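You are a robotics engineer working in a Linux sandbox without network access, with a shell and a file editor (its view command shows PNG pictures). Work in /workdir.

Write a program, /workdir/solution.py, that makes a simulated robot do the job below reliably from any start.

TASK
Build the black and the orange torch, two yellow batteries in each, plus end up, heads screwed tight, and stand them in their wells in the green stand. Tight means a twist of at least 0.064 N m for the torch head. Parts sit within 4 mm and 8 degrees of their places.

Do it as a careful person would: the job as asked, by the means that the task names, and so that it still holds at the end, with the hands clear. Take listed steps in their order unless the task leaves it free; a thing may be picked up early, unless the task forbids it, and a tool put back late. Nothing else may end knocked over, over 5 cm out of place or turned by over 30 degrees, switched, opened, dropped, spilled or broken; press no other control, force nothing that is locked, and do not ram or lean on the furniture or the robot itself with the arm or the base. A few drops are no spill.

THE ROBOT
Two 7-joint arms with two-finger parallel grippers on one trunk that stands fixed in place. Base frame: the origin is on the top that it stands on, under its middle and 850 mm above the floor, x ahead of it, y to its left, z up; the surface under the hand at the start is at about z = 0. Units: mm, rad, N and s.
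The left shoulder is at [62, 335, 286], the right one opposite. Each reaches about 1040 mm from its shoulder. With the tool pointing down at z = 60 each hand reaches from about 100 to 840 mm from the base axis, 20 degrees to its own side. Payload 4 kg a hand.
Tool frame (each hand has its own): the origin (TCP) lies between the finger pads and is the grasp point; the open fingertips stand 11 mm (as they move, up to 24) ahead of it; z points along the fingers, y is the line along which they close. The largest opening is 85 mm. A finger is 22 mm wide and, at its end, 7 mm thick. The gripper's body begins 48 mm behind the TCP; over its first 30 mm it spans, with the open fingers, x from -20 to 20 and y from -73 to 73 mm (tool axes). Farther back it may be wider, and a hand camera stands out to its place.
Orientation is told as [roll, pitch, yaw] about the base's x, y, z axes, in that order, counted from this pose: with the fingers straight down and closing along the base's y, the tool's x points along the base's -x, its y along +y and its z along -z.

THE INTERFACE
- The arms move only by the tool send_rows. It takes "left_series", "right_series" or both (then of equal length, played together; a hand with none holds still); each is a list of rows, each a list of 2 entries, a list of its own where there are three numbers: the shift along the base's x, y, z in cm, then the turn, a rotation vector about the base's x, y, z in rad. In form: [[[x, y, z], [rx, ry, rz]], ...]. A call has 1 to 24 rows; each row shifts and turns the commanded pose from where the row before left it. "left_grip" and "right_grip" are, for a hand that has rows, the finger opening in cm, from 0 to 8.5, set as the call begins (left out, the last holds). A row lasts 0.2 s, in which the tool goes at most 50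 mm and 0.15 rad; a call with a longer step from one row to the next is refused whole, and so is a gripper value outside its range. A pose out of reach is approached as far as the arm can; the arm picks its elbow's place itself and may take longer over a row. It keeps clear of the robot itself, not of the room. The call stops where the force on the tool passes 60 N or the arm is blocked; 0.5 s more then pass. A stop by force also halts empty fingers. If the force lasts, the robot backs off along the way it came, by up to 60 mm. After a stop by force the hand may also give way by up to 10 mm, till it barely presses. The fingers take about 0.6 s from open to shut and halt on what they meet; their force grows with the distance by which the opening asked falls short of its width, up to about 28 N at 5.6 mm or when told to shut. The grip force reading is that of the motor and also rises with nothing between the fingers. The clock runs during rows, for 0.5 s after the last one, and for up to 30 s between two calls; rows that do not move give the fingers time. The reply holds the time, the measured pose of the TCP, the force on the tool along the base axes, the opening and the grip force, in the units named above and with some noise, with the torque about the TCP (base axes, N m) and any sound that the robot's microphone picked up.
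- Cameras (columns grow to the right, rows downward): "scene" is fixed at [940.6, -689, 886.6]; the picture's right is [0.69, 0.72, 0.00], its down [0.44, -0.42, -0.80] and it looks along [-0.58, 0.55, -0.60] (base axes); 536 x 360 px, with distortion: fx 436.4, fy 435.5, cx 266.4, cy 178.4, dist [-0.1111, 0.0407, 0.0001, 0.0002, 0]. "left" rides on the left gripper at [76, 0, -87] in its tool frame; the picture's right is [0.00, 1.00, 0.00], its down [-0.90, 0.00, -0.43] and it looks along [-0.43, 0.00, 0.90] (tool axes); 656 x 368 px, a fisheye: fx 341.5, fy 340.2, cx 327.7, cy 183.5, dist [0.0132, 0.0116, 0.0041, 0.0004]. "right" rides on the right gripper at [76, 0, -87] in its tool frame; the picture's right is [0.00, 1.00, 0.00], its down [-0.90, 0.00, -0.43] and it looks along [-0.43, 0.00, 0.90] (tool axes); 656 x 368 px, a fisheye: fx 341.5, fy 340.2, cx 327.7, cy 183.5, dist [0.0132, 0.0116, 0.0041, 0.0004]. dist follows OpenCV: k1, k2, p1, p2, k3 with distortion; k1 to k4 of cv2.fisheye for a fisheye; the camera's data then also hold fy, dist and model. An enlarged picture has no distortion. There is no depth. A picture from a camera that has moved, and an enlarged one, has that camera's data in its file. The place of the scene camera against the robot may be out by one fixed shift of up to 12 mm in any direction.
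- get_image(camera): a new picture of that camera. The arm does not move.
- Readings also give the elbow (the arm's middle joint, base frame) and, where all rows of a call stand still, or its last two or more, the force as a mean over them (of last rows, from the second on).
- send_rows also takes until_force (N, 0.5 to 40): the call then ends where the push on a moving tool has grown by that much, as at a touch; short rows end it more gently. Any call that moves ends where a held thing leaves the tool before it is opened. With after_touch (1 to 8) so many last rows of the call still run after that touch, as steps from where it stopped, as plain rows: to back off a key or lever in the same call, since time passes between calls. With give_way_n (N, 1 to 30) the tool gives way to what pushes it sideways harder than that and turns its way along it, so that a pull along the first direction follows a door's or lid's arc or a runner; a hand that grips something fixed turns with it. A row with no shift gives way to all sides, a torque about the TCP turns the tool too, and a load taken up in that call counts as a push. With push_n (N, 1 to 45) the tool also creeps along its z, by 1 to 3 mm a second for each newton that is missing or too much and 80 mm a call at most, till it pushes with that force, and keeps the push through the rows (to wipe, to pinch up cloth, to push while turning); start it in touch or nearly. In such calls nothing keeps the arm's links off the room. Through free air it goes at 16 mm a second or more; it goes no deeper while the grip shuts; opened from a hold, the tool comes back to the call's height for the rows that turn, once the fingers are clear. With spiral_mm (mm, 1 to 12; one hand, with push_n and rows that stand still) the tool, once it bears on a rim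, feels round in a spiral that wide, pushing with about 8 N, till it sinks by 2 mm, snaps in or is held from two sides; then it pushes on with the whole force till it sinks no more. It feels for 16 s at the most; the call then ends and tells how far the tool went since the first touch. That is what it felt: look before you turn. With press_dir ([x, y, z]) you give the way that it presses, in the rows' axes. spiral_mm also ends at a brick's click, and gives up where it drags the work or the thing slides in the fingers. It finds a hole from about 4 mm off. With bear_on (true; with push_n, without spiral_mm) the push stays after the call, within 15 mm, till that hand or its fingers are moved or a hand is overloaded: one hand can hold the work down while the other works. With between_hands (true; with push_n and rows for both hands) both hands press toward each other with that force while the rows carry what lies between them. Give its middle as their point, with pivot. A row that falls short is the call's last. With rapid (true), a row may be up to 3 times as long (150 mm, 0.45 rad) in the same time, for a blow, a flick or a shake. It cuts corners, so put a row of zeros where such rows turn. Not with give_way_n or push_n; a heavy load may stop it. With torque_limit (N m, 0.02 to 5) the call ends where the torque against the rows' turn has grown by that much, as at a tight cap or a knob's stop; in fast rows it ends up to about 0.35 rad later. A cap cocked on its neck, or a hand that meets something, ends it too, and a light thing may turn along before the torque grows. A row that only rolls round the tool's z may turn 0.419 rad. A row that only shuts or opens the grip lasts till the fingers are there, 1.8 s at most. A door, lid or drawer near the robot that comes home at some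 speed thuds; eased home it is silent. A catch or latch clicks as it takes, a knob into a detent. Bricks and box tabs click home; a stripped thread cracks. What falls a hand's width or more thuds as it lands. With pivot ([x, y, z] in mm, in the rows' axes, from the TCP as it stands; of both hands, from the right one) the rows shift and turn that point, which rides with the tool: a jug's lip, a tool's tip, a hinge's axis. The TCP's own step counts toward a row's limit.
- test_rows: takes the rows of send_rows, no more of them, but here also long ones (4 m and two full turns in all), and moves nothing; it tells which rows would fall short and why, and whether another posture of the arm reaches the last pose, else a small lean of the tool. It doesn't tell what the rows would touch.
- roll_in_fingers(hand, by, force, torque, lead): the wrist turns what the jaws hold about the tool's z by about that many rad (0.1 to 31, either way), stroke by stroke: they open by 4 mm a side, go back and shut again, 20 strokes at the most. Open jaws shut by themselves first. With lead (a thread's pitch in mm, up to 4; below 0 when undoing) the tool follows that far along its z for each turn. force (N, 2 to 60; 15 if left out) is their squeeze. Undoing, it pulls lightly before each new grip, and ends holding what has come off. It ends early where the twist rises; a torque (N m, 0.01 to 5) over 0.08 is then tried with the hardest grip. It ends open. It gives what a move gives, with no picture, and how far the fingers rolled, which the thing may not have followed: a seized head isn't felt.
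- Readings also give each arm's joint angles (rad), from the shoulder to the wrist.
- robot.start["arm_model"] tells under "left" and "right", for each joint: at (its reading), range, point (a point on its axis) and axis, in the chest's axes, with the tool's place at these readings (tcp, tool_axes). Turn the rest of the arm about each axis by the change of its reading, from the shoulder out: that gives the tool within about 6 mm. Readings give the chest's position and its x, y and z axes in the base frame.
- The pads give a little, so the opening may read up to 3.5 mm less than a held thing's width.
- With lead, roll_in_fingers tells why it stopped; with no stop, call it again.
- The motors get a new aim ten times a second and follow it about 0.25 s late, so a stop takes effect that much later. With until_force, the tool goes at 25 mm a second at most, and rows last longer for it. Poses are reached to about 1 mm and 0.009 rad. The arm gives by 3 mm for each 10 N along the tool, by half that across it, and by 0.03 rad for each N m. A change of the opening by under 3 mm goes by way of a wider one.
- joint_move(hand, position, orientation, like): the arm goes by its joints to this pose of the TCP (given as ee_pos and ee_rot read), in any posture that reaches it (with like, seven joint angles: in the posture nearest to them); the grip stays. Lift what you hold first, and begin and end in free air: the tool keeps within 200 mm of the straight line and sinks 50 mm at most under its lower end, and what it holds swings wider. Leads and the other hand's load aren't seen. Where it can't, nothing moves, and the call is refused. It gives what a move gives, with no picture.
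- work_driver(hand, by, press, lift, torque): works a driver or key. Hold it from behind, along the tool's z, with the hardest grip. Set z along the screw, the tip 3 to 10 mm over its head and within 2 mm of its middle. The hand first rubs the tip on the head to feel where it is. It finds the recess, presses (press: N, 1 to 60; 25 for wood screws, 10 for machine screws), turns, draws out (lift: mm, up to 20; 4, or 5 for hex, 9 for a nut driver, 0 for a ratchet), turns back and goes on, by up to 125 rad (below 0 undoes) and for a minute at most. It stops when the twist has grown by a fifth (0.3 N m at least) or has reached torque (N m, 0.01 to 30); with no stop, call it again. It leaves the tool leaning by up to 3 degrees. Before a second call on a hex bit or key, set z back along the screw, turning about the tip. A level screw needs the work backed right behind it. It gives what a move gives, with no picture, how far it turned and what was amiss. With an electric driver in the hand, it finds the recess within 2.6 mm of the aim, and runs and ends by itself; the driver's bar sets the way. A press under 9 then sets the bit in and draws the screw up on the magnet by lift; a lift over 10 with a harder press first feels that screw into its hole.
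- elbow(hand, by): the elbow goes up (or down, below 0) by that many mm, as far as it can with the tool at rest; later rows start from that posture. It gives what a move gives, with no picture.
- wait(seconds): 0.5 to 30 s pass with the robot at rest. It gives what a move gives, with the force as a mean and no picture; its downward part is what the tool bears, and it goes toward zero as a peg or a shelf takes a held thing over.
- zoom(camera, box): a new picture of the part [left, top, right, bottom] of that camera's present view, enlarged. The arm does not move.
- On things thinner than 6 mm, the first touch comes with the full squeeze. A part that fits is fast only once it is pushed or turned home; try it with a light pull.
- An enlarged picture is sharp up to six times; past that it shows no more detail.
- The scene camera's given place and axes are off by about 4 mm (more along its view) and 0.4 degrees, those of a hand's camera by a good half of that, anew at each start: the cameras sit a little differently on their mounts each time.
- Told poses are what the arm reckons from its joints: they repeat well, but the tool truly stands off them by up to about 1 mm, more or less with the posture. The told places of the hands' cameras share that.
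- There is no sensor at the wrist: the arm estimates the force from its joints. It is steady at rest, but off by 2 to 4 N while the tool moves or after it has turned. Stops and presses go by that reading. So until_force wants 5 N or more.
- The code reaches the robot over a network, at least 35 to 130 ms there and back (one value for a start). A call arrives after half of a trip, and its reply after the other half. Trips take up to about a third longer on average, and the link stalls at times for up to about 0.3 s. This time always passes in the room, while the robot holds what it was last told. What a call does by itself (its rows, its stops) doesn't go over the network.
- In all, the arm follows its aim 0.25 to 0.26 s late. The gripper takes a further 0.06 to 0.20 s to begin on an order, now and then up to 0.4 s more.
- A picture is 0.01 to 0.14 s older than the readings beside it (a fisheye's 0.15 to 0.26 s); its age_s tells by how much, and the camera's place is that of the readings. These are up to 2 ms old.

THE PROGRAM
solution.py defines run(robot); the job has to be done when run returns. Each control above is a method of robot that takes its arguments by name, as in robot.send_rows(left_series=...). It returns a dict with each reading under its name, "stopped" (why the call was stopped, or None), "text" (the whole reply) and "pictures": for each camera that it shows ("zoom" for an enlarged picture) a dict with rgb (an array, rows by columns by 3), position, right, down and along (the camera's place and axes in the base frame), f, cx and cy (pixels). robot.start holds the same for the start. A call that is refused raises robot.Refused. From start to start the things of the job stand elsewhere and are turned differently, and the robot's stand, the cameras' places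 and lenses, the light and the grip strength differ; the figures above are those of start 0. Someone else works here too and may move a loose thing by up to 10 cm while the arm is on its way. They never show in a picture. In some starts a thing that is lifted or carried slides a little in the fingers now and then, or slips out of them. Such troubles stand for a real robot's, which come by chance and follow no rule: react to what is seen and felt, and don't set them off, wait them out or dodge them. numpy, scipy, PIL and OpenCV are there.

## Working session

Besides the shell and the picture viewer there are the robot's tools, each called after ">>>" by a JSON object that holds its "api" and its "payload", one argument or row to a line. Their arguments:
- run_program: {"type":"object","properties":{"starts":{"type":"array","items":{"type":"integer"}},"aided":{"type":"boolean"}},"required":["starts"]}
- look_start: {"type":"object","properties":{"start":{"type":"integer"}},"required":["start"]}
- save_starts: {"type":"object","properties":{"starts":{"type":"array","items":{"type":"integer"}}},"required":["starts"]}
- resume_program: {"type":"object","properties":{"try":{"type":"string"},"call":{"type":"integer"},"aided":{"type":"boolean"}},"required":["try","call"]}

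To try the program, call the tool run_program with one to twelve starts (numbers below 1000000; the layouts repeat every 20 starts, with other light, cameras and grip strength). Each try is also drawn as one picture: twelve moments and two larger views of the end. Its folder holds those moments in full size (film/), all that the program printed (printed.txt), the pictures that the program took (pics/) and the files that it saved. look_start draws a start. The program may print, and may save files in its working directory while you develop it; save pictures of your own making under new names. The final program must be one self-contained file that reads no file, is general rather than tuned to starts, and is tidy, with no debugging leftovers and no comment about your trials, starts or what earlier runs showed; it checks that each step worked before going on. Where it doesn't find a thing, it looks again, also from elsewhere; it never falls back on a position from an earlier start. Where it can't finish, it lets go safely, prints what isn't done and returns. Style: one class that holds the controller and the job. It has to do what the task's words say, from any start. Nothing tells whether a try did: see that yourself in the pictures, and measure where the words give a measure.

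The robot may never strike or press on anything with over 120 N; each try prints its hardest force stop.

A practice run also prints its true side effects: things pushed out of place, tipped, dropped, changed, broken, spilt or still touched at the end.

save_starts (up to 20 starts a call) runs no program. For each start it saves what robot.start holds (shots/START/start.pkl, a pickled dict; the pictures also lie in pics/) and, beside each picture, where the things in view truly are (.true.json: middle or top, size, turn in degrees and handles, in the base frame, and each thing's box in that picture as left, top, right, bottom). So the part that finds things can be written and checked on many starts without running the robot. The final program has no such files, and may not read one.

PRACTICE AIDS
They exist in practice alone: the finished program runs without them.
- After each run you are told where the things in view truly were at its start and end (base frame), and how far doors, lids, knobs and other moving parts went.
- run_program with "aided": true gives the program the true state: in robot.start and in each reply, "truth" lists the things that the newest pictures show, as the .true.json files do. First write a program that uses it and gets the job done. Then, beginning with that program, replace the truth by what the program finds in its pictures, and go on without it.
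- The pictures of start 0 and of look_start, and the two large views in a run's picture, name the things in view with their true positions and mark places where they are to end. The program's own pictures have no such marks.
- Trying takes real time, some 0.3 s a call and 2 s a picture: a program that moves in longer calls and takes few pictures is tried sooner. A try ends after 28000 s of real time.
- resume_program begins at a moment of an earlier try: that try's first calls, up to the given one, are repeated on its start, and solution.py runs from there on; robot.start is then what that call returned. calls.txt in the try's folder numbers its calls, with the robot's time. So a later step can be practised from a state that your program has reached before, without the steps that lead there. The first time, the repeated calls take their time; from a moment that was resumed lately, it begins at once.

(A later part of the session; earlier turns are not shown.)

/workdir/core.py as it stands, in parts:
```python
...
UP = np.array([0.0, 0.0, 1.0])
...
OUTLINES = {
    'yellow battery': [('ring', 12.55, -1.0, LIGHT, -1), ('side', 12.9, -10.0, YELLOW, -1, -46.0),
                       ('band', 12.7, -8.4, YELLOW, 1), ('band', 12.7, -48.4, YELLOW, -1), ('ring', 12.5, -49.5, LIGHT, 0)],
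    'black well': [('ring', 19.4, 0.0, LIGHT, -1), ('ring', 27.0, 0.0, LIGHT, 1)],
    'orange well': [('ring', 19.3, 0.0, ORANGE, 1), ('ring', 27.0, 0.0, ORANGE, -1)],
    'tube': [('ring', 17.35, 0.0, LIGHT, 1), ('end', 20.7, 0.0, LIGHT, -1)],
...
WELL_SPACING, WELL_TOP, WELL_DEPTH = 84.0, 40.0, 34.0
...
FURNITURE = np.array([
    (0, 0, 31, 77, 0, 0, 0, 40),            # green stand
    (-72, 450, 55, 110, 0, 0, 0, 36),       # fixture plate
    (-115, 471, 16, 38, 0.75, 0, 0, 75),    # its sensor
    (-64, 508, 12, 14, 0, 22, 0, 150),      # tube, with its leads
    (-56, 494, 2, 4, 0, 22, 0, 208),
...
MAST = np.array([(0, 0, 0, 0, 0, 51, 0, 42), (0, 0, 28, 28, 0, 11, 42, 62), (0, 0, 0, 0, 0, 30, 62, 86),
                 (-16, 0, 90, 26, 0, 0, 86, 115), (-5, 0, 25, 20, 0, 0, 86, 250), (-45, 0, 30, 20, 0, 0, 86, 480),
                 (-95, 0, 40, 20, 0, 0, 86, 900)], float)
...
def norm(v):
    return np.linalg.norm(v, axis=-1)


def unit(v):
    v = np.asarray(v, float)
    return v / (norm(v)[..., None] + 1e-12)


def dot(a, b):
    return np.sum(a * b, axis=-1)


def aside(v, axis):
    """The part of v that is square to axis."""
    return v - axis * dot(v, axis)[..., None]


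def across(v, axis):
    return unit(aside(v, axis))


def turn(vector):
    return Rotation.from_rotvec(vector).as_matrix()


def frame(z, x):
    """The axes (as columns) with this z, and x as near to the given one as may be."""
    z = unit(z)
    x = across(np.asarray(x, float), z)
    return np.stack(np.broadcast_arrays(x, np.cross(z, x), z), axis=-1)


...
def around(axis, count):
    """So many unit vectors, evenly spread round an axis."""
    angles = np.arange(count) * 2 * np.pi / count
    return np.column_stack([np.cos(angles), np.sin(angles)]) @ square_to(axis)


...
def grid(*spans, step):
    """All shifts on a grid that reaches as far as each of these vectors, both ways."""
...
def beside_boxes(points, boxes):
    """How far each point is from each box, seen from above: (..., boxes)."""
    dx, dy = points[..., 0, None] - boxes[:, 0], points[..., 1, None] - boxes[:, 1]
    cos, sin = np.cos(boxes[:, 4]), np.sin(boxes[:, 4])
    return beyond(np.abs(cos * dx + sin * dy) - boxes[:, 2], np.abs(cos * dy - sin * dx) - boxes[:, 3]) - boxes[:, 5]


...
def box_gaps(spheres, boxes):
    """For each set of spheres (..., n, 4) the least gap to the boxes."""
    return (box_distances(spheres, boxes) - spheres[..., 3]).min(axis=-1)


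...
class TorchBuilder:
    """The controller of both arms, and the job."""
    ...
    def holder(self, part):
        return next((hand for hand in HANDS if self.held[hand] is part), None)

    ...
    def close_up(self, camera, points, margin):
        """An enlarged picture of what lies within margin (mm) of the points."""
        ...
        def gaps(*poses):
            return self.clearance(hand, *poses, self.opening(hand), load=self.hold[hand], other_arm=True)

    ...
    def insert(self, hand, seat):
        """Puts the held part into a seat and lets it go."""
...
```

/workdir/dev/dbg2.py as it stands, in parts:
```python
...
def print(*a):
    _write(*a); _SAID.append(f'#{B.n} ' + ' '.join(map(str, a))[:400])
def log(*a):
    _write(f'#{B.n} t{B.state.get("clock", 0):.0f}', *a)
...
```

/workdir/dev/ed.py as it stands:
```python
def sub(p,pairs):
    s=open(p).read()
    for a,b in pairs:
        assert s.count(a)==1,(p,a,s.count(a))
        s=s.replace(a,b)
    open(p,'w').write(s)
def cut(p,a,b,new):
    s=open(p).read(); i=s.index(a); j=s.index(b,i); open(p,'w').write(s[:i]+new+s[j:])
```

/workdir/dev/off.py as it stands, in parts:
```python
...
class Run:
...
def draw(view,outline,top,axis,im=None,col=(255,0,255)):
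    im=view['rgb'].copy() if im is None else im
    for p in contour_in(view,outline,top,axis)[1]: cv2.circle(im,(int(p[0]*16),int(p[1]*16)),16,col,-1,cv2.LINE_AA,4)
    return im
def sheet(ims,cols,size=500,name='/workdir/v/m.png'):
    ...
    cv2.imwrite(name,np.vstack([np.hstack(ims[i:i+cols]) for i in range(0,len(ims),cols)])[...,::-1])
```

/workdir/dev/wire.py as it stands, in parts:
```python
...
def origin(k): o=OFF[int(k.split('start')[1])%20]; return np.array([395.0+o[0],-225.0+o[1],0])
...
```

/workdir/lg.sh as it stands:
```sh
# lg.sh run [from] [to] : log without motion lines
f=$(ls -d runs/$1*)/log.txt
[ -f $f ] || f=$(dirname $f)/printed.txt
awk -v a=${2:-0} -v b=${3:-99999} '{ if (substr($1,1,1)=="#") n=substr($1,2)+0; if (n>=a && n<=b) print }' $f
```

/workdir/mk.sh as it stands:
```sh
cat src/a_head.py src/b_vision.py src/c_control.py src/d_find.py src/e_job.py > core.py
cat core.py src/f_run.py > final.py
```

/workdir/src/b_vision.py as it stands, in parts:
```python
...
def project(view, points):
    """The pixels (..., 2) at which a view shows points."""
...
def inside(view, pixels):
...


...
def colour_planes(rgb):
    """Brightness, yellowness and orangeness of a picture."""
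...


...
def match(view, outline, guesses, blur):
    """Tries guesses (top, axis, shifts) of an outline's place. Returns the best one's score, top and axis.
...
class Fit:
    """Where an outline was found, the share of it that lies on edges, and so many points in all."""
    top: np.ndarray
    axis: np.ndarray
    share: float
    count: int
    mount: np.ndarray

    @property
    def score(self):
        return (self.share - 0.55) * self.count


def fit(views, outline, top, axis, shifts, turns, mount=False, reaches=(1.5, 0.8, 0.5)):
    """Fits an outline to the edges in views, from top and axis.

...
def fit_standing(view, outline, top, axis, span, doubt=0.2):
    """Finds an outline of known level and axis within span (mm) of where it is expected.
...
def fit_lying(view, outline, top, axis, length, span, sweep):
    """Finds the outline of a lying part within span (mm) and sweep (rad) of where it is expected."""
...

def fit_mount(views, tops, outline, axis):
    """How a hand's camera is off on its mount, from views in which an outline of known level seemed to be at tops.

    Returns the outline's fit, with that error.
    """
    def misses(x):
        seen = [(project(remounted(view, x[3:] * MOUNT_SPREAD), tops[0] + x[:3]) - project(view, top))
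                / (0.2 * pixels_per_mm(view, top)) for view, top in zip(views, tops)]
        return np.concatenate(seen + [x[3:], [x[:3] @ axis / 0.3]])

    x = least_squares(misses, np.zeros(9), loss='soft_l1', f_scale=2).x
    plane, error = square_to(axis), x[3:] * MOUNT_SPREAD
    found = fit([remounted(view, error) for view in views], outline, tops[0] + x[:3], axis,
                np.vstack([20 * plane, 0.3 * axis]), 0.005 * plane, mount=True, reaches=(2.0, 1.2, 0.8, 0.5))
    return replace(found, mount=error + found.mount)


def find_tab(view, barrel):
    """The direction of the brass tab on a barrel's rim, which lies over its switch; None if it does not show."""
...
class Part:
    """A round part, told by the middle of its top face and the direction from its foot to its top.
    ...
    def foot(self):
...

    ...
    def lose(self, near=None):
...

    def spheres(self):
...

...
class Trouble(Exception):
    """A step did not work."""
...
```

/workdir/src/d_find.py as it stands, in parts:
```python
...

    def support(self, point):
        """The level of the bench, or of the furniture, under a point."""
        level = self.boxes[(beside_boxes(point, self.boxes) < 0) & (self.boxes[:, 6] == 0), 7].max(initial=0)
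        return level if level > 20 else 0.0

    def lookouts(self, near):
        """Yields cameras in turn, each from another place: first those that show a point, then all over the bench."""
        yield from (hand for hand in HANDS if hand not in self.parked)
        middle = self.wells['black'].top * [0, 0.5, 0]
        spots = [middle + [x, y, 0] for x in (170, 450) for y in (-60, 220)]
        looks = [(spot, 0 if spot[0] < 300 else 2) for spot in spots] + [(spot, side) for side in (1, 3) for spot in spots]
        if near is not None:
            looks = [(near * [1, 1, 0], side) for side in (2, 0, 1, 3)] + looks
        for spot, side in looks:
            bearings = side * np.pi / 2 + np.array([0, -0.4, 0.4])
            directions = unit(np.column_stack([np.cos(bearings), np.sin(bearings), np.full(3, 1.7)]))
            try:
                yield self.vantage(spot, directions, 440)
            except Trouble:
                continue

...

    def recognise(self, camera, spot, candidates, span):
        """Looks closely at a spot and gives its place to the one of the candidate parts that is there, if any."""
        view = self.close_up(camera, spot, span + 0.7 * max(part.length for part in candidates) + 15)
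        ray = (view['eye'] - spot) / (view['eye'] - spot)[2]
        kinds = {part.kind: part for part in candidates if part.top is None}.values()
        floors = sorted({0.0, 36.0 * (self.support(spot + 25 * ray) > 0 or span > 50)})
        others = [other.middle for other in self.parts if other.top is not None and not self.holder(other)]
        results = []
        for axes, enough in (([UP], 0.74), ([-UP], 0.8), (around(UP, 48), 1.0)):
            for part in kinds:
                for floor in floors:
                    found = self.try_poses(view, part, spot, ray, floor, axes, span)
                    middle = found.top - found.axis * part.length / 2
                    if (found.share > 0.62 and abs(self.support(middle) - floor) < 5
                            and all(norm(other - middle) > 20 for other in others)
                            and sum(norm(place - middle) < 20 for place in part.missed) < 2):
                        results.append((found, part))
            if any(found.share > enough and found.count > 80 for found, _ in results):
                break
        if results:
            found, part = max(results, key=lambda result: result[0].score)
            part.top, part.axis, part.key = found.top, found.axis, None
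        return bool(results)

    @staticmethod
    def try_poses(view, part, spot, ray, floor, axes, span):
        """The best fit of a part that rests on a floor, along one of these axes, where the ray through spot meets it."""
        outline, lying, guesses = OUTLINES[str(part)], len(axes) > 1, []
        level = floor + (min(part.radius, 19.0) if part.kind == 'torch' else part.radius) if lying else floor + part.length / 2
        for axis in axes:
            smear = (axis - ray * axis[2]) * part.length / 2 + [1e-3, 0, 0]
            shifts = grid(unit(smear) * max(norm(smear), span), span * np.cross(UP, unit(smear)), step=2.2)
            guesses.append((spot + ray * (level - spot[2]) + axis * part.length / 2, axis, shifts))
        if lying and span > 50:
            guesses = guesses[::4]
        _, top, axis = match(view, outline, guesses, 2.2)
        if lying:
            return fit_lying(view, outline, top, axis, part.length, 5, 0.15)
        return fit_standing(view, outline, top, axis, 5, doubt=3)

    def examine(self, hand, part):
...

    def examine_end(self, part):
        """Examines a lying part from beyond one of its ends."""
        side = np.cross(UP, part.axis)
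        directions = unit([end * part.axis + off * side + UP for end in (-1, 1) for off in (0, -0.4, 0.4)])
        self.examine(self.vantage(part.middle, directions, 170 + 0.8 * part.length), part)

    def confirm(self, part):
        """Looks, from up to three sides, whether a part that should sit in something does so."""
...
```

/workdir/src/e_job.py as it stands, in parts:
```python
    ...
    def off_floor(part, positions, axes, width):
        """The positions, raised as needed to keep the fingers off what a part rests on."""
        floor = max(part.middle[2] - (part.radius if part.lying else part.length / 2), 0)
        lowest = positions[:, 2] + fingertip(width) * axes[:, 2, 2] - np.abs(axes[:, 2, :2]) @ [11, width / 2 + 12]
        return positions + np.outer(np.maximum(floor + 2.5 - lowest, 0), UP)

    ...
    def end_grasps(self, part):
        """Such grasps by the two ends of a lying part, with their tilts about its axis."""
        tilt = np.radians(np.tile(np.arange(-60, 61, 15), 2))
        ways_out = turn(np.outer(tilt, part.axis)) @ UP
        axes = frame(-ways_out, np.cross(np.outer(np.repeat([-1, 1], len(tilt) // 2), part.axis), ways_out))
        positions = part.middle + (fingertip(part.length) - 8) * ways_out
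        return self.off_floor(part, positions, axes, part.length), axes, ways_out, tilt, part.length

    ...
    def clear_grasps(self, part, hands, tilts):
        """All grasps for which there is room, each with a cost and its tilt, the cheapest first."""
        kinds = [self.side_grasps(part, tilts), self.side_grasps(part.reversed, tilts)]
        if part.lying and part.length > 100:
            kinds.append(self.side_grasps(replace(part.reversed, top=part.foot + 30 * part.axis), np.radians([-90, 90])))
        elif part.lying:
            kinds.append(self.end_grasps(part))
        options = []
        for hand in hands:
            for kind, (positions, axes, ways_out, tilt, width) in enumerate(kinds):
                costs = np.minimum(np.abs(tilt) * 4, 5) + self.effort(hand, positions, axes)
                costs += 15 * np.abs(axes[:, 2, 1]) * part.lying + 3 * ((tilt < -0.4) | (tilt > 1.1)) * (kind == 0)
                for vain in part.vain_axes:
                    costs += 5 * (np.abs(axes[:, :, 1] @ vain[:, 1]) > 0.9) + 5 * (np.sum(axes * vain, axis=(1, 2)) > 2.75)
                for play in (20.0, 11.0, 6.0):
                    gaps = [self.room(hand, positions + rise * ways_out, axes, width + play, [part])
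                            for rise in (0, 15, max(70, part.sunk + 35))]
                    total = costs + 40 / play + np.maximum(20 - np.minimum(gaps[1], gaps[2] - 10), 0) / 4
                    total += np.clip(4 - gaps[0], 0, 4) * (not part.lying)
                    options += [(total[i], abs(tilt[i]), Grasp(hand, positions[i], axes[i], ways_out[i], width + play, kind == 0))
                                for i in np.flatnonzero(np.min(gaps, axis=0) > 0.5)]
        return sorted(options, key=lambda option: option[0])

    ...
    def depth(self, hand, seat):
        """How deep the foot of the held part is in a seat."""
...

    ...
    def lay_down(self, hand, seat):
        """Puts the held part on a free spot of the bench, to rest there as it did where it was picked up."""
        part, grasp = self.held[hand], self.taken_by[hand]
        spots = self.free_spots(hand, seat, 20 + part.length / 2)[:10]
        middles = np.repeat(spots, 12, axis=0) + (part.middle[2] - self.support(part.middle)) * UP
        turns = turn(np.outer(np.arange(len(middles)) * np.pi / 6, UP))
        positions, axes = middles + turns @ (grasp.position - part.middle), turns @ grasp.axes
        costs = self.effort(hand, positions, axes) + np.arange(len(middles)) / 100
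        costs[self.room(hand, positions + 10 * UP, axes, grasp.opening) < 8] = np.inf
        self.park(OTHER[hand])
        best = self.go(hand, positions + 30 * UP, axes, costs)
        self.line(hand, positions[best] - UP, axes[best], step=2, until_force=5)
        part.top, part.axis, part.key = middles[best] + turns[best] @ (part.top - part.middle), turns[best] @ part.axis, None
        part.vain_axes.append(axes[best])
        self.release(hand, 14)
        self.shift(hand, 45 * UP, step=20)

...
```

```bash
cd /workdir; cat dev/mock2.py; cat mockall.sh; wc -l dev/mock.py; cat dev/mock.py
```

```text
"""fallen parts: how often does the planner get them to their seat?"""
from mock import *
import collections,io,contextlib
def scene(n,rng,kind):
    b=M(n); 
    with contextlib.redirect_stdout(io.StringIO()): b.survey()
    bar=b.part('black','barrel'); rim=lambda d,f: Seat('black rim',bar.top,bar.axis,d,f)
    if kind=='battery': p=b.parts[rng.integers(4)]; seat=rim(24,False)
    if kind=='head': p=b.part('orange','head'); seat=rim(7.4,True)
    if kind=='barrel': p=b.part('orange','barrel'); seat=b.tube; b.parts.remove(bar); b.parts.remove(b.part('black','head'))
    if kind=='torch':
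        p=b.part('black','head'); p.kind='torch'; p.top=bar.top; seat=b.wells['black']; b.parts.remove(bar)
    a,c=p.top*[1,1,0],seat.top*[1,1,0]
    while True:
        mid=a+(c-a)*rng.random()**1.5+[*rng.normal(0,45,2),min(p.radius,19) if kind=='torch' else p.radius]; az=rng.random()*7
        p.axis=np.array([np.cos(az),np.sin(az),0]); p.top=mid+p.axis*p.length/2; sp=p.spheres()/[1,1,1,1.1]
        if box_gaps(sp,np.vstack([b.boxes[b.boxes[:,7]>5],MOUNTS]))>0 and sphere_gaps(sp,np.concatenate(b.loose_spheres([p])))>0: break
    return b,p,seat
M.examine=lambda s,h,p: setattr(p,'key',around(UP,12)[s.rng.integers(12)]) if p.kind=='barrel' and p.key is None and not p.lying else None
def g(s,h):
    o=s.hold[h]
    if o.kind=='barrel' and o.key is None and dot(unit(s.camera[h]['eye']-o.top),o.axis)>.25: o.key=around(o.axis,12)[s.rng.integers(12)]
    return True
M.gauge=g
core.find_tab=lambda v,b: across(np.array([-1,-.15,0]),b.axis) if b.colour=='black' else around(b.axis,12)[np.random.randint(12)]
old=M.search
def search(s,w):
    if len(w)==1: raise Missing('lost')
    old(s,w)
M.search=search
if __name__=='__main__':
  for kind in sys.argv[1].split(','):
    C=collections.Counter()
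    for k in range(int(sys.argv[2]),int(sys.argv[3])):
        rng=np.random.default_rng(k); b,p,seat=scene(k%20,rng,kind); b.rng=rng; mid=p.middle; ax=p.axis; f=io.StringIO(); t=time.process_time()
        try:
            with contextlib.redirect_stdout(f): b.bring(p,seat,lambda:True)
            ok='ok'
        except Trouble as e: ok='FAIL'
        key=ok+' '+' '.join(x.split(':')[-1][1:].replace('-0','0') if ':' in x else x for x in b.notes if 'fake' not in x); C[key]+=1
        if ok!='ok' or f.getvalue(): print(kind,k,ok,(mid-[*OFF[k%20],0]).round(),ax.round(1),OFF[k%20],key[:40],list(dict.fromkeys(f.getvalue().split('\n')))[:3],'cpu %.0f'%(time.process_time()-t))
    print(kind,C.most_common())
export OMP_NUM_THREADS=1 OPENBLAS_NUM_THREADS=1; (python3 dev/mock.py 0 1 2 3 4 5 6 7 8 9 > /tmp/m1.txt 2>&1 & python3 dev/mock.py 10 11 12 13 14 15 16 17 18 19 > /tmp/m2.txt 2>&1; wait); cat /tmp/m1.txt /tmp/m2.txt | grep -v "^Both" | uniq -c | cut -c1-220
82 dev/mock.py
"""kinematic stand-in: checks that the planners find ways on all layouts"""
import sys,pickle,json,time; sys.path.insert(0,'.')
from core import *
import core,warnings; warnings.simplefilter('ignore')
def truth(s):
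    seen={}
    for c in ['scene','left','right']:
        for t in json.load(open(f'shots/{s}/pics/000_{c}.true.json'))['things']:
            seen[(t['name'],tuple(t.get('centre',[])))]=t
    return list(seen.values())
OFF=[(0,0),(50,-100),(50,-150),(0,0),(50,-50),(0,0),(0,0),(50,-100),(0,0),(0,100),(50,50),(0,0),(50,-50),(50,-50),(0,-50),(50,0),(50,-100),(50,-100),(50,-50),(0,0)]
class Rob:
    Refused=ValueError
    def __init__(s,n): s.start=pickle.load(open(f'shots/{n}/start.pkl','rb')); s.t=0; s.n=0
    def send_rows(s,**a):
        b=s.b; out={'stopped':None}; s.n+=1
        for h in HANDS:
            if h+'_series' not in a: continue
            p,R=b.position(h),b.axes(h); q=b.present_roll(h)
            for sh,ro in a[h+'_series']:
                assert norm(np.array(sh))<=5 and norm(np.array(ro))<=.15,(sh,ro)
                p=p+np.array(sh)*10; R=turn(ro)@R; s.t+=.2
                r=b.roll(h,p,R); q=r+2*np.pi*np.round((q-r)/2/np.pi)
                m=b.reach_margin(h,p,R)
                if s.n>4 and (m<-8 or abs(q)>2.95): print('   !! reach',h,p.round(),round(m),round(q,2))
            s.t+=.6
            out[h+'_ee_pos']=p; out[h+'_ee_rot']=Rotation.from_matrix(R@TOOL_DOWN.T).as_euler('xyz')
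            out[h+'_joint angles']=[0]*6+[q*b.roll_sign[h]]; out[h+'_elbow']=b.posture(h,p,R[:,2])[0]
            if h+'_grip' in a: out[h+'_grip_width']=a[h+'_grip']*10 or 42.6; s.t+=.8
        return out
    def roll_in_fingers(s,**a):
        s.k=getattr(s,'k',0)+1; s.t+=20
        return {'fingers rolled':5.6 if s.k%2 else .03,'stopped':'twist'}
    def wait(s,**a): return {'stopped':None}
class M(TorchBuilder):
    log=True
    def __init__(s,n,rng=None):
        r=Rob(n); super().__init__(r); r.b=s; s.n=n; s.rng=rng; s.carries=0; s.notes=[]
    def spot_wells(s,c):
        o=np.array([*OFF[s.n],0]); return np.array([395.5,-268,40])+o,np.array([395.5,-184,40])+o
    def search(s,wanted):
        T=truth(s.n); it=s.lookouts(None); [next(it) for _ in range(4)]
        bs=[t['centre'] for t in T if t['name']=='long life battery']
        while len(bs)<4: bs.append([150,60*len(bs)-120,25]); s.notes.append('fake battery')
        for p in wanted:
            if p.kind=='battery': c=bs.pop()
            elif p.kind=='barrel': c=([t['centre'] for t in T if t['name']=='torch barrel' and t['tilt']<3]+[[200,-50,0]])[0]
            else: c=([t['centre'] for t in T if t['name']=='torch head' and t['centre'][2]<20]+[[150,-150,0]])[0]
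            p.top=np.array([c[0],c[1],p.length],float)
    def close_up(s,*a): return None
    def straighten(s,h): pass
    def examine(s,h,p):
        if p.kind=='barrel' and p.key is None: p.key=around(UP,12)[s.n%12]
    def gauge(s,h): return True
    def count_batteries(s,barrel):
        s.vantage(barrel.top,barrel.axis[None],170); barrel.cnt=getattr(barrel,'cnt',0)+1; return barrel.cnt
    def calibrate(s,hand,name,top,axis):
        try: super().calibrate(hand,name,top,axis)
        except (TypeError,AttributeError): pass
        return Fit(top,axis,1,100,None),[None]
    def take(s,h,part,pose):
        s.state[h+'_grip_width']=pose.gripped(s.position(h),s.axes(h)).widths[1]; g=s.grip; s.grip=lambda *a:None
        r=super().take(h,part,pose); del s.grip; s.carries+=1
        a=s.hold[h].axis; s.notes.append(f"{str(part)[0]}{part.kind[:3]}:{h[0]}{np.degrees(np.arctan2(-a[0],-a[2])):.0f}"); return r
    def lower(s,h,seat,depth): return super().lower(h,seat,min(depth,seat.depth))
    def set_down(s,h,seat=None): super().set_down(h,seat); s.notes.append('(down)')
    def lay_down(s,h,seat=None): e=s.hold[h].by_ends; super().lay_down(h,seat); s.notes.append('(lay ends)' if e else '(lay)')
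class V(dict): pass
core.fit_standing=lambda v,o,top,axis,span,doubt=0: Fit(top,axis,1,100,None)
core.fit_mount=lambda v,t,o,axis: Fit(t[0],axis,1,100,np.zeros(6))
core.fit=lambda v,o,top,axis,*a,**k: Fit(top,axis,1,100,np.zeros(6))
core.match=lambda v,o,g,b:(1,g[0][0],g[0][1])
core.find_tab=lambda v,b: across(np.array([-1,-.15,0]),b.axis)
M.close_up=lambda s,c,*a: {}
def cal(s,hand,name,top,axis):
    try: TorchBuilder.calibrate(s,hand,name,top,axis)
    except KeyError: pass
    return Fit(top,axis,1,100,None),[None]
M.calibrate=cal
if __name__=='__main__':
    for n in map(int,sys.argv[1:]):
        t=time.time(); b=M(n); b.work(); print(n,OFF[n],'sim %.0f'%b.robot.t,'calls',b.robot.n,'cpu %.0f'%(time.time()-t),b.carries,' '.join(b.notes),flush=True)
```

```bash
cd /workdir; cat > dev/drops.py <<'E'
import sys,re; sys.path.insert(0,'dev')
from off import *
from wire import origin
for d in sorted(glob.glob('/workdir/runs/0*')):
    k=d.split('/')[-1]
    try: L=open(d+'/log.txt').read().split('\n'); r=Run(k)
    except Exception: continue
    for i,l in enumerate(L):
        if 'slipped' in l:
            n=int(re.findall(r'^#(\d+)',L[i-1])[0]) if L[i-1].startswith('#') else 0
            pos=re.findall(r'p\[[^\]]*\]',L[i-1] if 'left' in l and 0 else ' '.join(L[i-4:i]))
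            out=None
            for m in sorted(r.truths):
                if m>n and out is None:
                    for t in r.truths[m]:
                        if isinstance(t,dict) and t.get('tilt',0)>10 and t['tilt']<170 and any(w in t['name'] for w in l.split()[2:3]+['barrel']*('torch' in l)):
                            out=(m,t['name'],(np.array(t['centre'])-origin(k)).round(),t['tilt'])
            print(k,n,l,pos[-3:-2],out)
E
python3 dev/drops.py
```

```text
017_start52 191 the orange barrel slipped from the right hand ['p[235.2, 29.8, 343.7]'] (193, 'torch barrel', array([-166.,  302.,   16.]), 90)
017_start55 117 the yellow battery slipped from the left hand ['p[239.3, 103.7, 170.5]'] None
017_start60 86 the yellow battery slipped from the left hand ['p[503.3, 315.6, 86.4]'] (89, 'long life battery', array([ 74., 562.,  13.]), 90)
018_start55 173 the black torch slipped from the left hand ['p[404.4, 242.4, 382.6]'] None
018_start55 314 the orange torch slipped from the left hand ['p[402.8, 248.4, 346.8]'] None
018_start60 95 the yellow battery slipped from the left hand ['p[493.3, 230.4, 86.5]'] (98, 'long life battery', array([ 65., 465.,  13.]), 90)
018_start62 75 the yellow battery slipped from the left hand ['p[326.9, 69.8, 247.0]'] None
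018_start63 184 the black torch slipped from the right hand ['p[350.7, 249.8, 318.0]'] None
018_start63 195 the black torch slipped from the right hand ['p[351.5, 250.3, 335.5]'] None
020_start57 86 the yellow battery slipped from the left hand ['p[371.0, -7.2, 213.9]'] (88, 'long life battery', array([-65., 267.,  41.]), 86)
020_start71 181 the orange barrel slipped from the right hand ['p[283.0, 121.0, 276.1]'] (183, 'torch barrel', array([-267.,  332.,   16.]), 90)
020_start71 348 the orange torch slipped from the left hand ['p[348.6, 251.6, 312.4]'] None
020_start73 98 the yellow battery slipped from the right hand ['p[112.1, -82.1, 88.6]'] None
```

```bash
cd /workdir; sh lg.sh 020_start57 84 160 | grep -v "send\|join" | cut -c1-200 | head -120
```

```text
#84 t104   insert left <seat black rim [392.96 163.   221.41]>
#86 t109         wait l n0 p[371.0, -7.4, 213.9] F[-1.0, -1.9, -1.7] w0.0 g32.6 e16 q[0.9, 0.5, 0.2, 1.5, -0.1, 1.2, -1.8] {'seconds': 2} 
#86 t109         wait r n0 p[279.4, -579.7, 301.0] F[-2.2, -0.6, -4.0] w85.1 g0.1 e3 q[-0.8, 0.1, 0.1, 1.8, -0.0, 1.3, -1.3] {'seconds': 2} 
the yellow battery slipped from the left hand
#86 t109   count_batteries <black barrel [392.96 163.   221.41] [ 0.07 -0.12  0.99]>
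#88 t110       fit black rim top [393.27 163.39 221.4 ] axis [ 0.07 -0.12  0.99] share 0.99 n 139
#88 t110    = 1
#88 t110   pick <yellow battery None [-0.  0.  1.]> <seat black rim [392.96 163.   221.41]>
#88 t110    search [<yellow battery None [-0.  0.  1.]>]
#89 t110     recognise left [286. 272.  25.] [<yellow battery None [-0.  0.  1.]>] 16
#90 t110      = False
#90 t110     recognise left [296. 244.  25.] [<yellow battery None [-0.  0.  1.]>] 16
#91 t110      = False
#91 t110     recognise left [300. 216.  25.] [<yellow battery None [-0.  0.  1.]>] 16
#92 t110      = False
#97 t123     recognise left [264. 294.  25.] [<yellow battery None [-0.  0.  1.]>] 16
#98 t123      = False
#98 t123     recognise left [284.  58.  25.] [<yellow battery None [-0.  0.  1.]>] 16
#99 t123       fit yellow battery top [288.83  55.11   0.3 ] axis [ 0. -0. -1.] share 0.47 n 143
#99 t123      = False
#99 t123     recognise left [270. 266.  25.] [<yellow battery None [-0.  0.  1.]>] 16
#100 t123      = False
#100 t123     recognise left [296. 120.  25.] [<yellow battery None [-0.  0.  1.]>] 16
#101 t123      = False
#101 t123     recognise left [290.  86.  25.] [<yellow battery None [-0.  0.  1.]>] 16
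#102 t123      = False
#102 t123     recognise left [280. 238.  25.] [<yellow battery None [-0.  0.  1.]>] 16
#103 t123      = False
#103 t123     recognise left [288. 210.  25.] [<yellow battery None [-0.  0.  1.]>] 16
#104 t123      = False
#111 t137     recognise left [288. 290.  25.] [<yellow battery None [-0.  0.  1.]>] 16
#112 t137      = False
#116 t144     recognise left [296.  52.  25.] [<yellow battery None [-0.  0.  1.]>] 16
#117 t144       fit yellow battery top [310.53  36.48  -0.13] axis [-0. -0. -1.] share 0.62 n 69
#117 t144       fit yellow battery top [301.38  78.17  13.05] axis [ 0.19  0.98 -0.01] share 0.63 n 134
#117 t144      = True
#117 t144    examine_end <yellow battery [301.38  78.17  13.05] [ 0.19  0.98 -0.01]>
#118 t147     examine left <yellow battery [301.38  78.17  13.05] [ 0.19  0.98 -0.01]>
#119 t147       fit yellow battery top [296.67  69.44  13.06] axis [ 0.15  0.99 -0.01] share 0.43 n 136
#119 t147       fit yellow battery top [305.9   40.13  13.46] axis [ 0.1  -0.99  0.01] share 0.37 n 105
the yellow battery is not where it was
#119 t147   pick <yellow battery None [ 0.19  0.98 -0.01]> <seat black rim [392.96 163.   221.41]>
#119 t147    search [<yellow battery None [ 0.19  0.98 -0.01]>]
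#120 t147     recognise left [288.  44.  25.] [<yellow battery None [ 0.19  0.98 -0.01]>] 16
#121 t147      = False
#121 t147     recognise left [322. -12.  25.] [<yellow battery None [ 0.19  0.98 -0.01]>] 16
#122 t147      = False
#125 t153     recognise left [262. 292.  25.] [<yellow battery None [ 0.19  0.98 -0.01]>] 16
#126 t153      = False
#126 t153     recognise left [280.  66.  25.] [<yellow battery None [ 0.19  0.98 -0.01]>] 16
#127 t153       fit yellow battery top [296.22  85.34  12.99] axis [0.2  0.98 0.  ] share 0.55 n 154
#127 t153      = False
#127 t153     recognise left [290. 112.  25.] [<yellow battery None [ 0.19  0.98 -0.01]>] 16
#128 t153       fit yellow battery top [297.88 125.26  -0.45] axis [ 0.  0. -1.] share 0.46 n 103
#128 t153       fit yellow battery top [330.76 111.31  13.01] axis [ 1.    0.08 -0.01] share 0.47 n 113
#128 t153      = False
#128 t153     recognise left [268. 264.  25.] [<yellow battery None [ 0.19  0.98 -0.01]>] 16
#129 t153       fit yellow battery top [262.97 328.86  13.01] axis [-0.39  0.92  0.  ] share 0.50 n 135
#129 t153      = False
#133 t163     recognise left [306.  72.  25.] [<yellow battery None [ 0.19  0.98 -0.01]>] 16
#134 t163       fit yellow battery top [300.47  70.31  49.04] axis [-0.5   0.86 -0.  ] share 0.52 n 128
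#134 t163      = False
#137 t167     recognise left [282. 300.  25.] [<yellow battery None [ 0.19  0.98 -0.01]>] 16
#138 t167      = False
#138 t167     recognise left [296. 246.  25.] [<yellow battery None [ 0.19  0.98 -0.01]>] 16
#139 t167      = False
#139 t167     recognise left [302. 214.  25.] [<yellow battery None [ 0.19  0.98 -0.01]>] 16
#140 t167       fit yellow battery top [291.59 218.12   1.41] axis [ 0.  0. -1.] share 0.46 n 127
#140 t167      = False
#140 t167     recognise left [302. 100.  25.] [<yellow battery None [ 0.19  0.98 -0.01]>] 16
#141 t167       fit yellow battery top [298.93  96.03  12.99] axis [-0.78 -0.63 -0.01] share 0.54 n 177
#141 t167      = False
#141 t167     recognise left [336. -16.  25.] [<yellow battery None [ 0.19  0.98 -0.01]>] 16
#142 t167       fit yellow battery top [326.4  -17.39  -0.18] axis [-0. -0. -1.] share 0.45 n 53
#142 t167       fit yellow battery top [295.95 -35.75  12.98] axis [-0.94 -0.34 -0.  ] share 0.61 n 101
#142 t167      = False
#145 t175     recognise left [374. -52.  25.] [<yellow battery None [ 0.19  0.98 -0.01]>] 16
#146 t175       fit yellow battery top [370.23 -48.91  -0.33] axis [ 0. -0. -1.] share 0.53 n 127
#146 t175       fit yellow battery top [380.3  -60.23  35.86] axis [-0. -0. -1.] share 0.53 n 127
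#146 t175       fit yellow battery top [400.92 -60.51  13.12] axis [ 0.88 -0.47 -0.01] share 0.55 n 124
#146 t175       fit yellow battery top [399.94 -71.25  48.94] axis [ 0.88 -0.48  0.01] share 0.77 n 124
#146 t175      = True
#146 t175    examine_end <yellow battery [399.94 -71.25  48.94] [ 0.88 -0.48  0.01]>
#149 t182     examine left <yellow battery [399.94 -71.25  48.94] [ 0.88 -0.48  0.01]>
#150 t182       fit yellow battery top [393.52 -67.54  48.45] axis [ 0.88 -0.47  0.03] share 0.80 n 138
#150 t182       fit yellow battery top [351.12 -45.63  48.19] axis [-0.89  0.45 -0.  ] share 0.58 n 131
#150 t182      key None
#150 t182    plan_grasp <yellow battery [393.52 -67.54  48.45] [ 0.88 -0.47  0.03]> <seat black rim [392.96 163.   221.41]>
no hand can grip the yellow battery
#150 t182   pick <yellow battery None [ 0.88 -0.47  0.03]> <seat black rim [392.96 163.   221.41]>
#150 t182    search [<yellow battery None [ 0.88 -0.47  0.03]>]
#151 t182     recognise left [286.  72.  25.] [<yellow battery None [ 0.88 -0.47  0.03]>] 16
#152 t182      = False
#152 t182     recognise left [328. -20.  25.] [<yellow battery None [ 0.88 -0.47  0.03]>] 16
#153 t182      = False
#155 t186     recognise left [262. 294.  25.] [<yellow battery None [ 0.88 -0.47  0.03]>] 16
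#156 t186      = False
#156 t186     recognise left [282.  72.  25.] [<yellow battery None [ 0.88 -0.47  0.03]>] 16
#157 t186      = False
#157 t186     recognise left [292. 116.  25.] [<yellow battery None [ 0.88 -0.47  0.03]>] 16
#158 t186      = False
#158 t186     recognise left [276. 246.  25.] [<yellow battery None [ 0.88 -0.47  0.03]>] 16
#159 t186       fit yellow battery top [289.62 260.65  12.88] axis [-0.28  0.96  0.01] share 0.51 n 173
#159 t186      = False
#159 t186     recognise left [288. 214.  25.] [<yellow battery None [ 0.88 -0.47  0.03]>] 16
#160 t186       fit yellow battery top [289.37 260.45  12.94] axis [-0.3   0.95  0.01] share 0.45 n 173
#160 t186      = False
```

```bash
cd /workdir; python3 - <<'E'
import sys; sys.path.insert(0,'dev')
from ed import sub,cut
sub('src/b_vision.py',[
('''def fit_mount(views''','''def fit_leaning(view, outline, flat, radius, length):
    """Fits the outline of a part that has only one end on the bench, from a fit that took it to lie flat."""
    middle = flat.top - flat.axis * length / 2
    ray = (view['eye'] - middle) / (view['eye'] - middle)[2]
    axes = unit(flat.axis + np.outer(np.arange(-0.9, 0.9, 4 / length), ray))
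    axes = (turn(grid(3 / length * UP, step=2.9 / length)) @ axes.T).transpose(0, 2, 1).reshape(-1, 3)
    levels = radius * norm(axes[:, :2]) + np.abs(axes[:, 2]) * length / 2
    tops = middle + np.outer(levels - middle[2], ray) + axes * length / 2
    shifts = grid(14 * across(flat.axis, UP), 5 * unit(np.cross(UP, flat.axis)), step=1.2)
    _, top, axis = match(view, outline, [(top, axis, shifts) for top, axis in zip(tops, axes)], 1.2)
    return fit([view], outline, top, axis, np.diag([20, 20, 2]), np.array([0.3 * UP, 0.1 * np.cross(UP, axis)]))


def fit_mount(views'''),
('''    @property
    def lying(self):''','''    @property
    def floor(self):
        """The level of the part's lowest point."""
        return max(min(self.top[2], self.foot[2]) - self.radius * norm(self.axis[:2]), 0.0)

    @property
    def lying(self):'''),
])
cut('src/d_find.py','    def support(self','    def lookouts','''    def floors(self, point, span):
        """The levels of the bench and of the furniture's plates within span of a point."""
        plates = (beside_boxes(point, self.boxes) < span) & (self.boxes[:, 7] > 20) & (self.boxes[:, 7] <= WELL_TOP)
        return np.unique(np.append(self.boxes[plates, 7], 0.0))

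''')
cut('src/d_find.py','    def recognise(self','    def examine_end','''    def recognise(self, camera, spot, candidates, span):
        """Looks closely at a spot and gives its place to the one of the candidate parts that is there, if any."""
        view = self.close_up(camera, spot, span + 0.7 * max(part.length for part in candidates) + 15)
        ray = (view['eye'] - spot) / (view['eye'] - spot)[2]
        kinds = {part.kind: part for part in candidates if part.top is None}.values()
        others = [other.middle for other in self.parts if other.top is not None and not self.holder(other)]
        results = []
        for axes, enough in (([UP], 0.74), ([-UP], 0.8), (around(UP, 48), 1.0)):
            for part in kinds:
                for floor in self.floors(spot + 20 * ray, span):
                    found = self.try_poses(view, part, spot, ray, floor, axes, span)
                    pose = replace(part, top=found.top, axis=found.axis)
                    if (found.share > 0.62 and self.may_rest(pose) and all(norm(other - pose.middle) > 20 for other in others)
                            and sum(norm(place - pose.middle) < 20 for place in part.missed) < 2):
                        results.append((found, part))
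            if any(found.share > enough and found.count > 80 for found, _ in results):
                break
        if results:
            found, part = max(results, key=lambda result: result[0].score)
            part.top, part.axis, part.key = found.top, found.axis, None
        return bool(results)

    def may_rest(self, part):
        """Whether a part could rest as it is: flat on the bench or a plate, or leaning on the furniture."""
        if part.lying and abs(part.axis[2]) > 0.1:
            return -12 < box_gaps(part.spheres(), self.boxes[self.boxes[:, 7] > 10]) < 5
        return abs(self.floors(part.middle, 0).max() - part.floor) < 5

    def try_poses(self, view, part, spot, ray, floor, axes, span):
        """The best fit of a part that rests on a floor, along one of these axes, where the ray through spot meets it."""
        outline, lying, guesses = OUTLINES[str(part)], len(axes) > 1, []
        level = floor + (min(part.radius, 19.0) if part.kind == 'torch' else part.radius) if lying else floor + part.length / 2
        for axis in axes:
            smear = (axis - ray * axis[2]) * part.length / 2 + [1e-3, 0, 0]
            shifts = grid(unit(smear) * max(norm(smear), span), span * np.cross(UP, unit(smear)), step=2.2)
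            guesses.append((spot + ray * (level - spot[2]) + axis * part.length / 2, axis, shifts))
        if lying and span > 50:
            guesses = guesses[::4]
        _, top, axis = match(view, outline, guesses, 2.2)
        if lying:
            return self.fit_fallen(view, replace(part, top=top, axis=axis), 5, 0.15)
        return fit_standing(view, outline, top, axis, 5, doubt=3)

    def fit_fallen(self, view, part, span, sweep):
        """Fits a lying part about as it is told or, where that is clearly better, as leaning on the furniture."""
        found = fit_lying(view, part.outline, part.top, part.axis, part.length, span, sweep)
        if 0.25 < found.share < 0.8 and box_gaps(part.spheres(), self.boxes[self.boxes[:, 7] > 10]) < 25:
            leaning = fit_leaning(view, part.outline, found, part.radius, part.length)
            pose = replace(part, top=leaning.top, axis=leaning.axis)
            if leaning.share > max(found.share + 0.12, 0.7) and pose.lying and self.may_rest(pose):
                return leaning
        return found

    def examine(self, hand, part):
        """Measures a part anew from close by; it is lost if it is not about where it was.

        Where an end faces the camera, this also tells which end it is.
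        """
        view = self.close_up(hand, [part.top] if part.sunk else [part.top, part.foot], part.radius + 18)
        sight = view['eye'] - part.middle
        end_shows = abs(sight @ part.axis) - part.length / 2 > 0.4 * norm(aside(sight, part.axis))
        fits = [self.fit_fallen(view, pose, 14, 0.25) if part.lying
                else replace(fit_standing(view, part.outline, pose.top, pose.axis, 7 if part.sunk else 16), axis=pose.axis)
                for pose in ([part, part.reversed] if end_shows and not part.sunk else [part])]
        found = max(fits, key=lambda found: found.score)
        if found.share > 0.5:
            part.top, part.axis = found.top, found.axis
            part.key = find_tab(view, part) if part.kind == 'barrel' and not part.lying else None
        elif not (part.sunk and self.confirm(part)):
            part.missed.append(part.middle)
            part.lose()
            raise Trouble(f'the {part} is not where it was')

''')
sub('src/e_job.py',[
('''        floor = max(part.middle[2] - (part.radius if part.lying else part.length / 2), 0)
''',''),
("np.maximum(floor + 2.5 - lowest, 0)","np.maximum(part.floor + 2.5 - lowest, 0)"),
("ways_out = turn(np.outer(tilt, part.axis)) @ UP","ways_out = turn(np.outer(tilt, part.axis)) @ across(UP, part.axis)"),
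("(part.middle[2] - self.support(part.middle)) * UP","(part.middle[2] - part.floor) * UP"),
('''                    total += np.clip(4 - gaps[0], 0, 4) * (not part.lying)
''','''                    least = np.min(gaps, axis=0)
                    total += np.clip(4 - gaps[0], 0, 4) * (not part.lying) + (least <= 0.5) * (40 - 4 * np.clip(least, -5, 1))
'''),
("for i in np.flatnonzero(np.min(gaps, axis=0) > 0.5)]","for i in np.flatnonzero(least > (-3.5 if part.lying else 0.5))]"),
('"""All grasps for which there is room, each with a cost and its tilt, the cheapest first."""',
 '''"""All grasps for which there is room, each with a cost and its tilt, the cheapest first.

        For a fallen part, those that graze the margin round its neighbours come last.
        """'''),
])
E
sh mk.sh; grep -n "support" src/*.py
cat > dev/syn.py <<'E'
"""draws a part into a real view, to try the leaning fit"""
import sys; sys.path.insert(0,'dev')
from off import *
from wire import origin
def rays(v):
    h,w=v['rgb'].shape[:2]; x,y=np.meshgrid(np.arange(w),np.arange(h)); return unit(np.dstack([(x-v['cx'])/v['f'],(y-v['cy'])/v['f'],0*x+1.])@v['axes'].T)
SEG={'yellow battery':[(12.7,0,8.4,(45,45,48),(60,60,60)),(12.9,8.4,48.4,(235,195,30),None),(12.6,48.4,50,(190,190,190),(190,190,190))],
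     'orange barrel':[(16.4,0,122,(235,110,40),(225,105,40))],
     'orange torch':[(21.4,0,30,(235,110,40),(200,200,200)),(16.4,30,142,(235,110,40),(225,105,40))],
     'black torch':[(21.4,0,30,(40,40,44),(200,200,200)),(16.4,30,142,(40,40,44),(40,40,44))]}
def paint(v,p):
    D=rays(v); im=v['rgb'].astype(float); depth=np.full(D.shape[:2],np.inf); o=v['eye']-p.top; a=p.axis
    for r,l0,l1,col,cap in SEG[str(p)]:
        d=aside(D,a); q=aside(o,a); A=dot(d,d); B=dot(d,q); C=q@q-r*r; disc=B*B-A*C
        t=(-B-np.sqrt(np.maximum(disc,0)))/A; l=-(o@a+t*(D@a)); m=(disc>0)&(l>l0)&(l<l1)&(t<depth)
        n=unit(q+t[...,None]*d); im[m]=(np.array(col)*(0.7+0.3*n[...,2:]))[m]; depth[m]=t[m]
        for l in (l0,l1):
            t=(-l-o@a)/(D@a); rr=norm(q+t[...,None]*d); m=(rr<r)&(t>0)&(t<depth); depth[m]=t[m]; im[m]=np.array(col)*.8
            if cap: im[m&(rr<r-2.6)]=cap
    rgb=np.uint8(np.clip(cv2.GaussianBlur(im,(0,0),1.2)+np.random.normal(0,2,im.shape),0,255)); return dict(v,rgb=rgb,planes=colour_planes(rgb))
def persp(v,P,half,size=560):
    ax=frame(P-v['eye'],v['axes'][:,0]); f=size/2/half*norm(P-v['eye']); w=dict(eye=v['eye'],axes=ax,f=f,cx=size/2,cy=size/2,rgb=np.zeros((size,size,3)))
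    px=project(v,v['eye']+rays(w)*300).astype('f'); w['rgb']=cv2.remap(v['rgb'],px[...,0],px[...,1],cv2.INTER_CUBIC,borderMode=cv2.BORDER_REFLECT); return w
if __name__=='__main__':
    import time
    k='020_start57'; r=Run(k); O=origin(k); rng=np.random.default_rng(int(sys.argv[1]) if len(sys.argv)>1 else 0)
    V=[n for n,v in r.views.items() if n>88 and v.get('model')=='fisheye' and v['eye'][2]>300]
    b=TorchBuilder.__new__(TorchBuilder); bx=FURNITURE.copy(); bx[:,:2]+=O[:2]; b.boxes=np.vstack([MAST,bx]); b.held={'left':None,'right':None}; ims=[]
    for name in SEG:
        for i in range(6):
            p=Part(*name.split()); b.parts=[p]
            # one end on the bench, the other over the edge of plate 1 (+x side)
            H=36; az=np.pi+rng.uniform(-.6,.6); s=np.arcsin(min(.62,H/(p.length*rng.uniform(.6,.95))))
            a=np.array([np.cos(az)*np.cos(s),np.sin(az)*np.cos(s),np.sin(s)]); low=O+[-17+H/np.tan(s)*abs(np.cos(az))+3,rng.uniform(380,440),16.5*np.cos(s) if p.length>100 else 13*np.cos(s)]
            if i%2: p.top,p.axis=low+a*p.length,a
            else: p.top,p.axis=low+[0,0,4.5*(p.kind=='torch')],-a
            T=replace(p); ok=[n for n in V if inside(r.view(n),project(r.views[n],T.middle+np.array([[70,70,0],[-70,-70,0],[70,-70,0],[-70,70,0]]))).all() and norm(r.views[n]['eye']-T.middle)<520]
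            v=r.view(rng.choice(ok)); ray=(v['eye']-T.middle)/(v['eye']-T.middle)[2]; spot=T.middle+ray*(25-T.middle[2])+[*rng.normal(0,4,2),0]
            w=paint(persp(v,spot,31+.7*p.length),T); b.close_up=lambda *a:w; p.top=None; t=time.time()
            got=b.recognise('left',spot,[p],16); im=w['rgb']
            if got:
                e=min(norm(p.top-T.top)+norm(p.foot-T.foot),norm(p.top-T.foot)+norm(p.foot-T.top))/2; im=draw(w,p.outline,p.top,p.axis)
            print(name,'slope %.2f'%s,got and 'err %.1f tilt %.2f'%(e,p.axis[2]),'%.1fs'%(time.time()-t)); ims.append(im)
    sheet(ims,6,300)
E
python3 dev/syn.py
```

```text
yellow battery slope 0.67 err 21.9 tilt 1.00 0.0s
yellow battery slope 0.67 err 22.0 tilt 1.00 0.0s
yellow battery slope 0.67 err 22.1 tilt 1.00 0.0s
yellow battery slope 0.67 err 22.5 tilt 1.00 0.0s
yellow battery slope 0.67 err 22.1 tilt 1.00 0.0s
yellow battery slope 0.67 err 21.8 tilt 1.00 0.0s
orange barrel slope 0.39 err 75.2 tilt 1.00 0.0s
orange barrel slope 0.38 err 75.1 tilt 1.00 0.0s
orange barrel slope 0.33 err 72.6 tilt 1.00 0.0s
orange barrel slope 0.45 err 67.0 tilt 1.00 0.0s
orange barrel slope 0.40 err 69.1 tilt 1.00 0.0s
orange barrel slope 0.49 err 102.4 tilt 1.00 0.0s
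orange torch slope 0.28 err 95.7 tilt 1.00 0.0s
orange torch slope 0.27 err 89.6 tilt 1.00 0.0s
orange torch slope 0.28 err 93.4 tilt 1.00 0.0s
orange torch slope 0.35 err 84.7 tilt 1.00 0.0s
orange torch slope 0.30 err 86.6 tilt 1.00 0.0s
orange torch slope 0.27 err 93.7 tilt 1.00 0.0s
black torch slope 0.34 err 88.0 tilt 1.00 0.0s
black torch slope 0.34 err 92.6 tilt 1.00 0.0s
black torch slope 0.43 err 81.2 tilt 1.00 0.0s
black torch slope 0.42 err 80.6 tilt 1.00 0.0s
black torch slope 0.27 err 97.5 tilt 1.00 0.0s
black torch slope 0.40 err 83.5 tilt 1.00 0.0s
```

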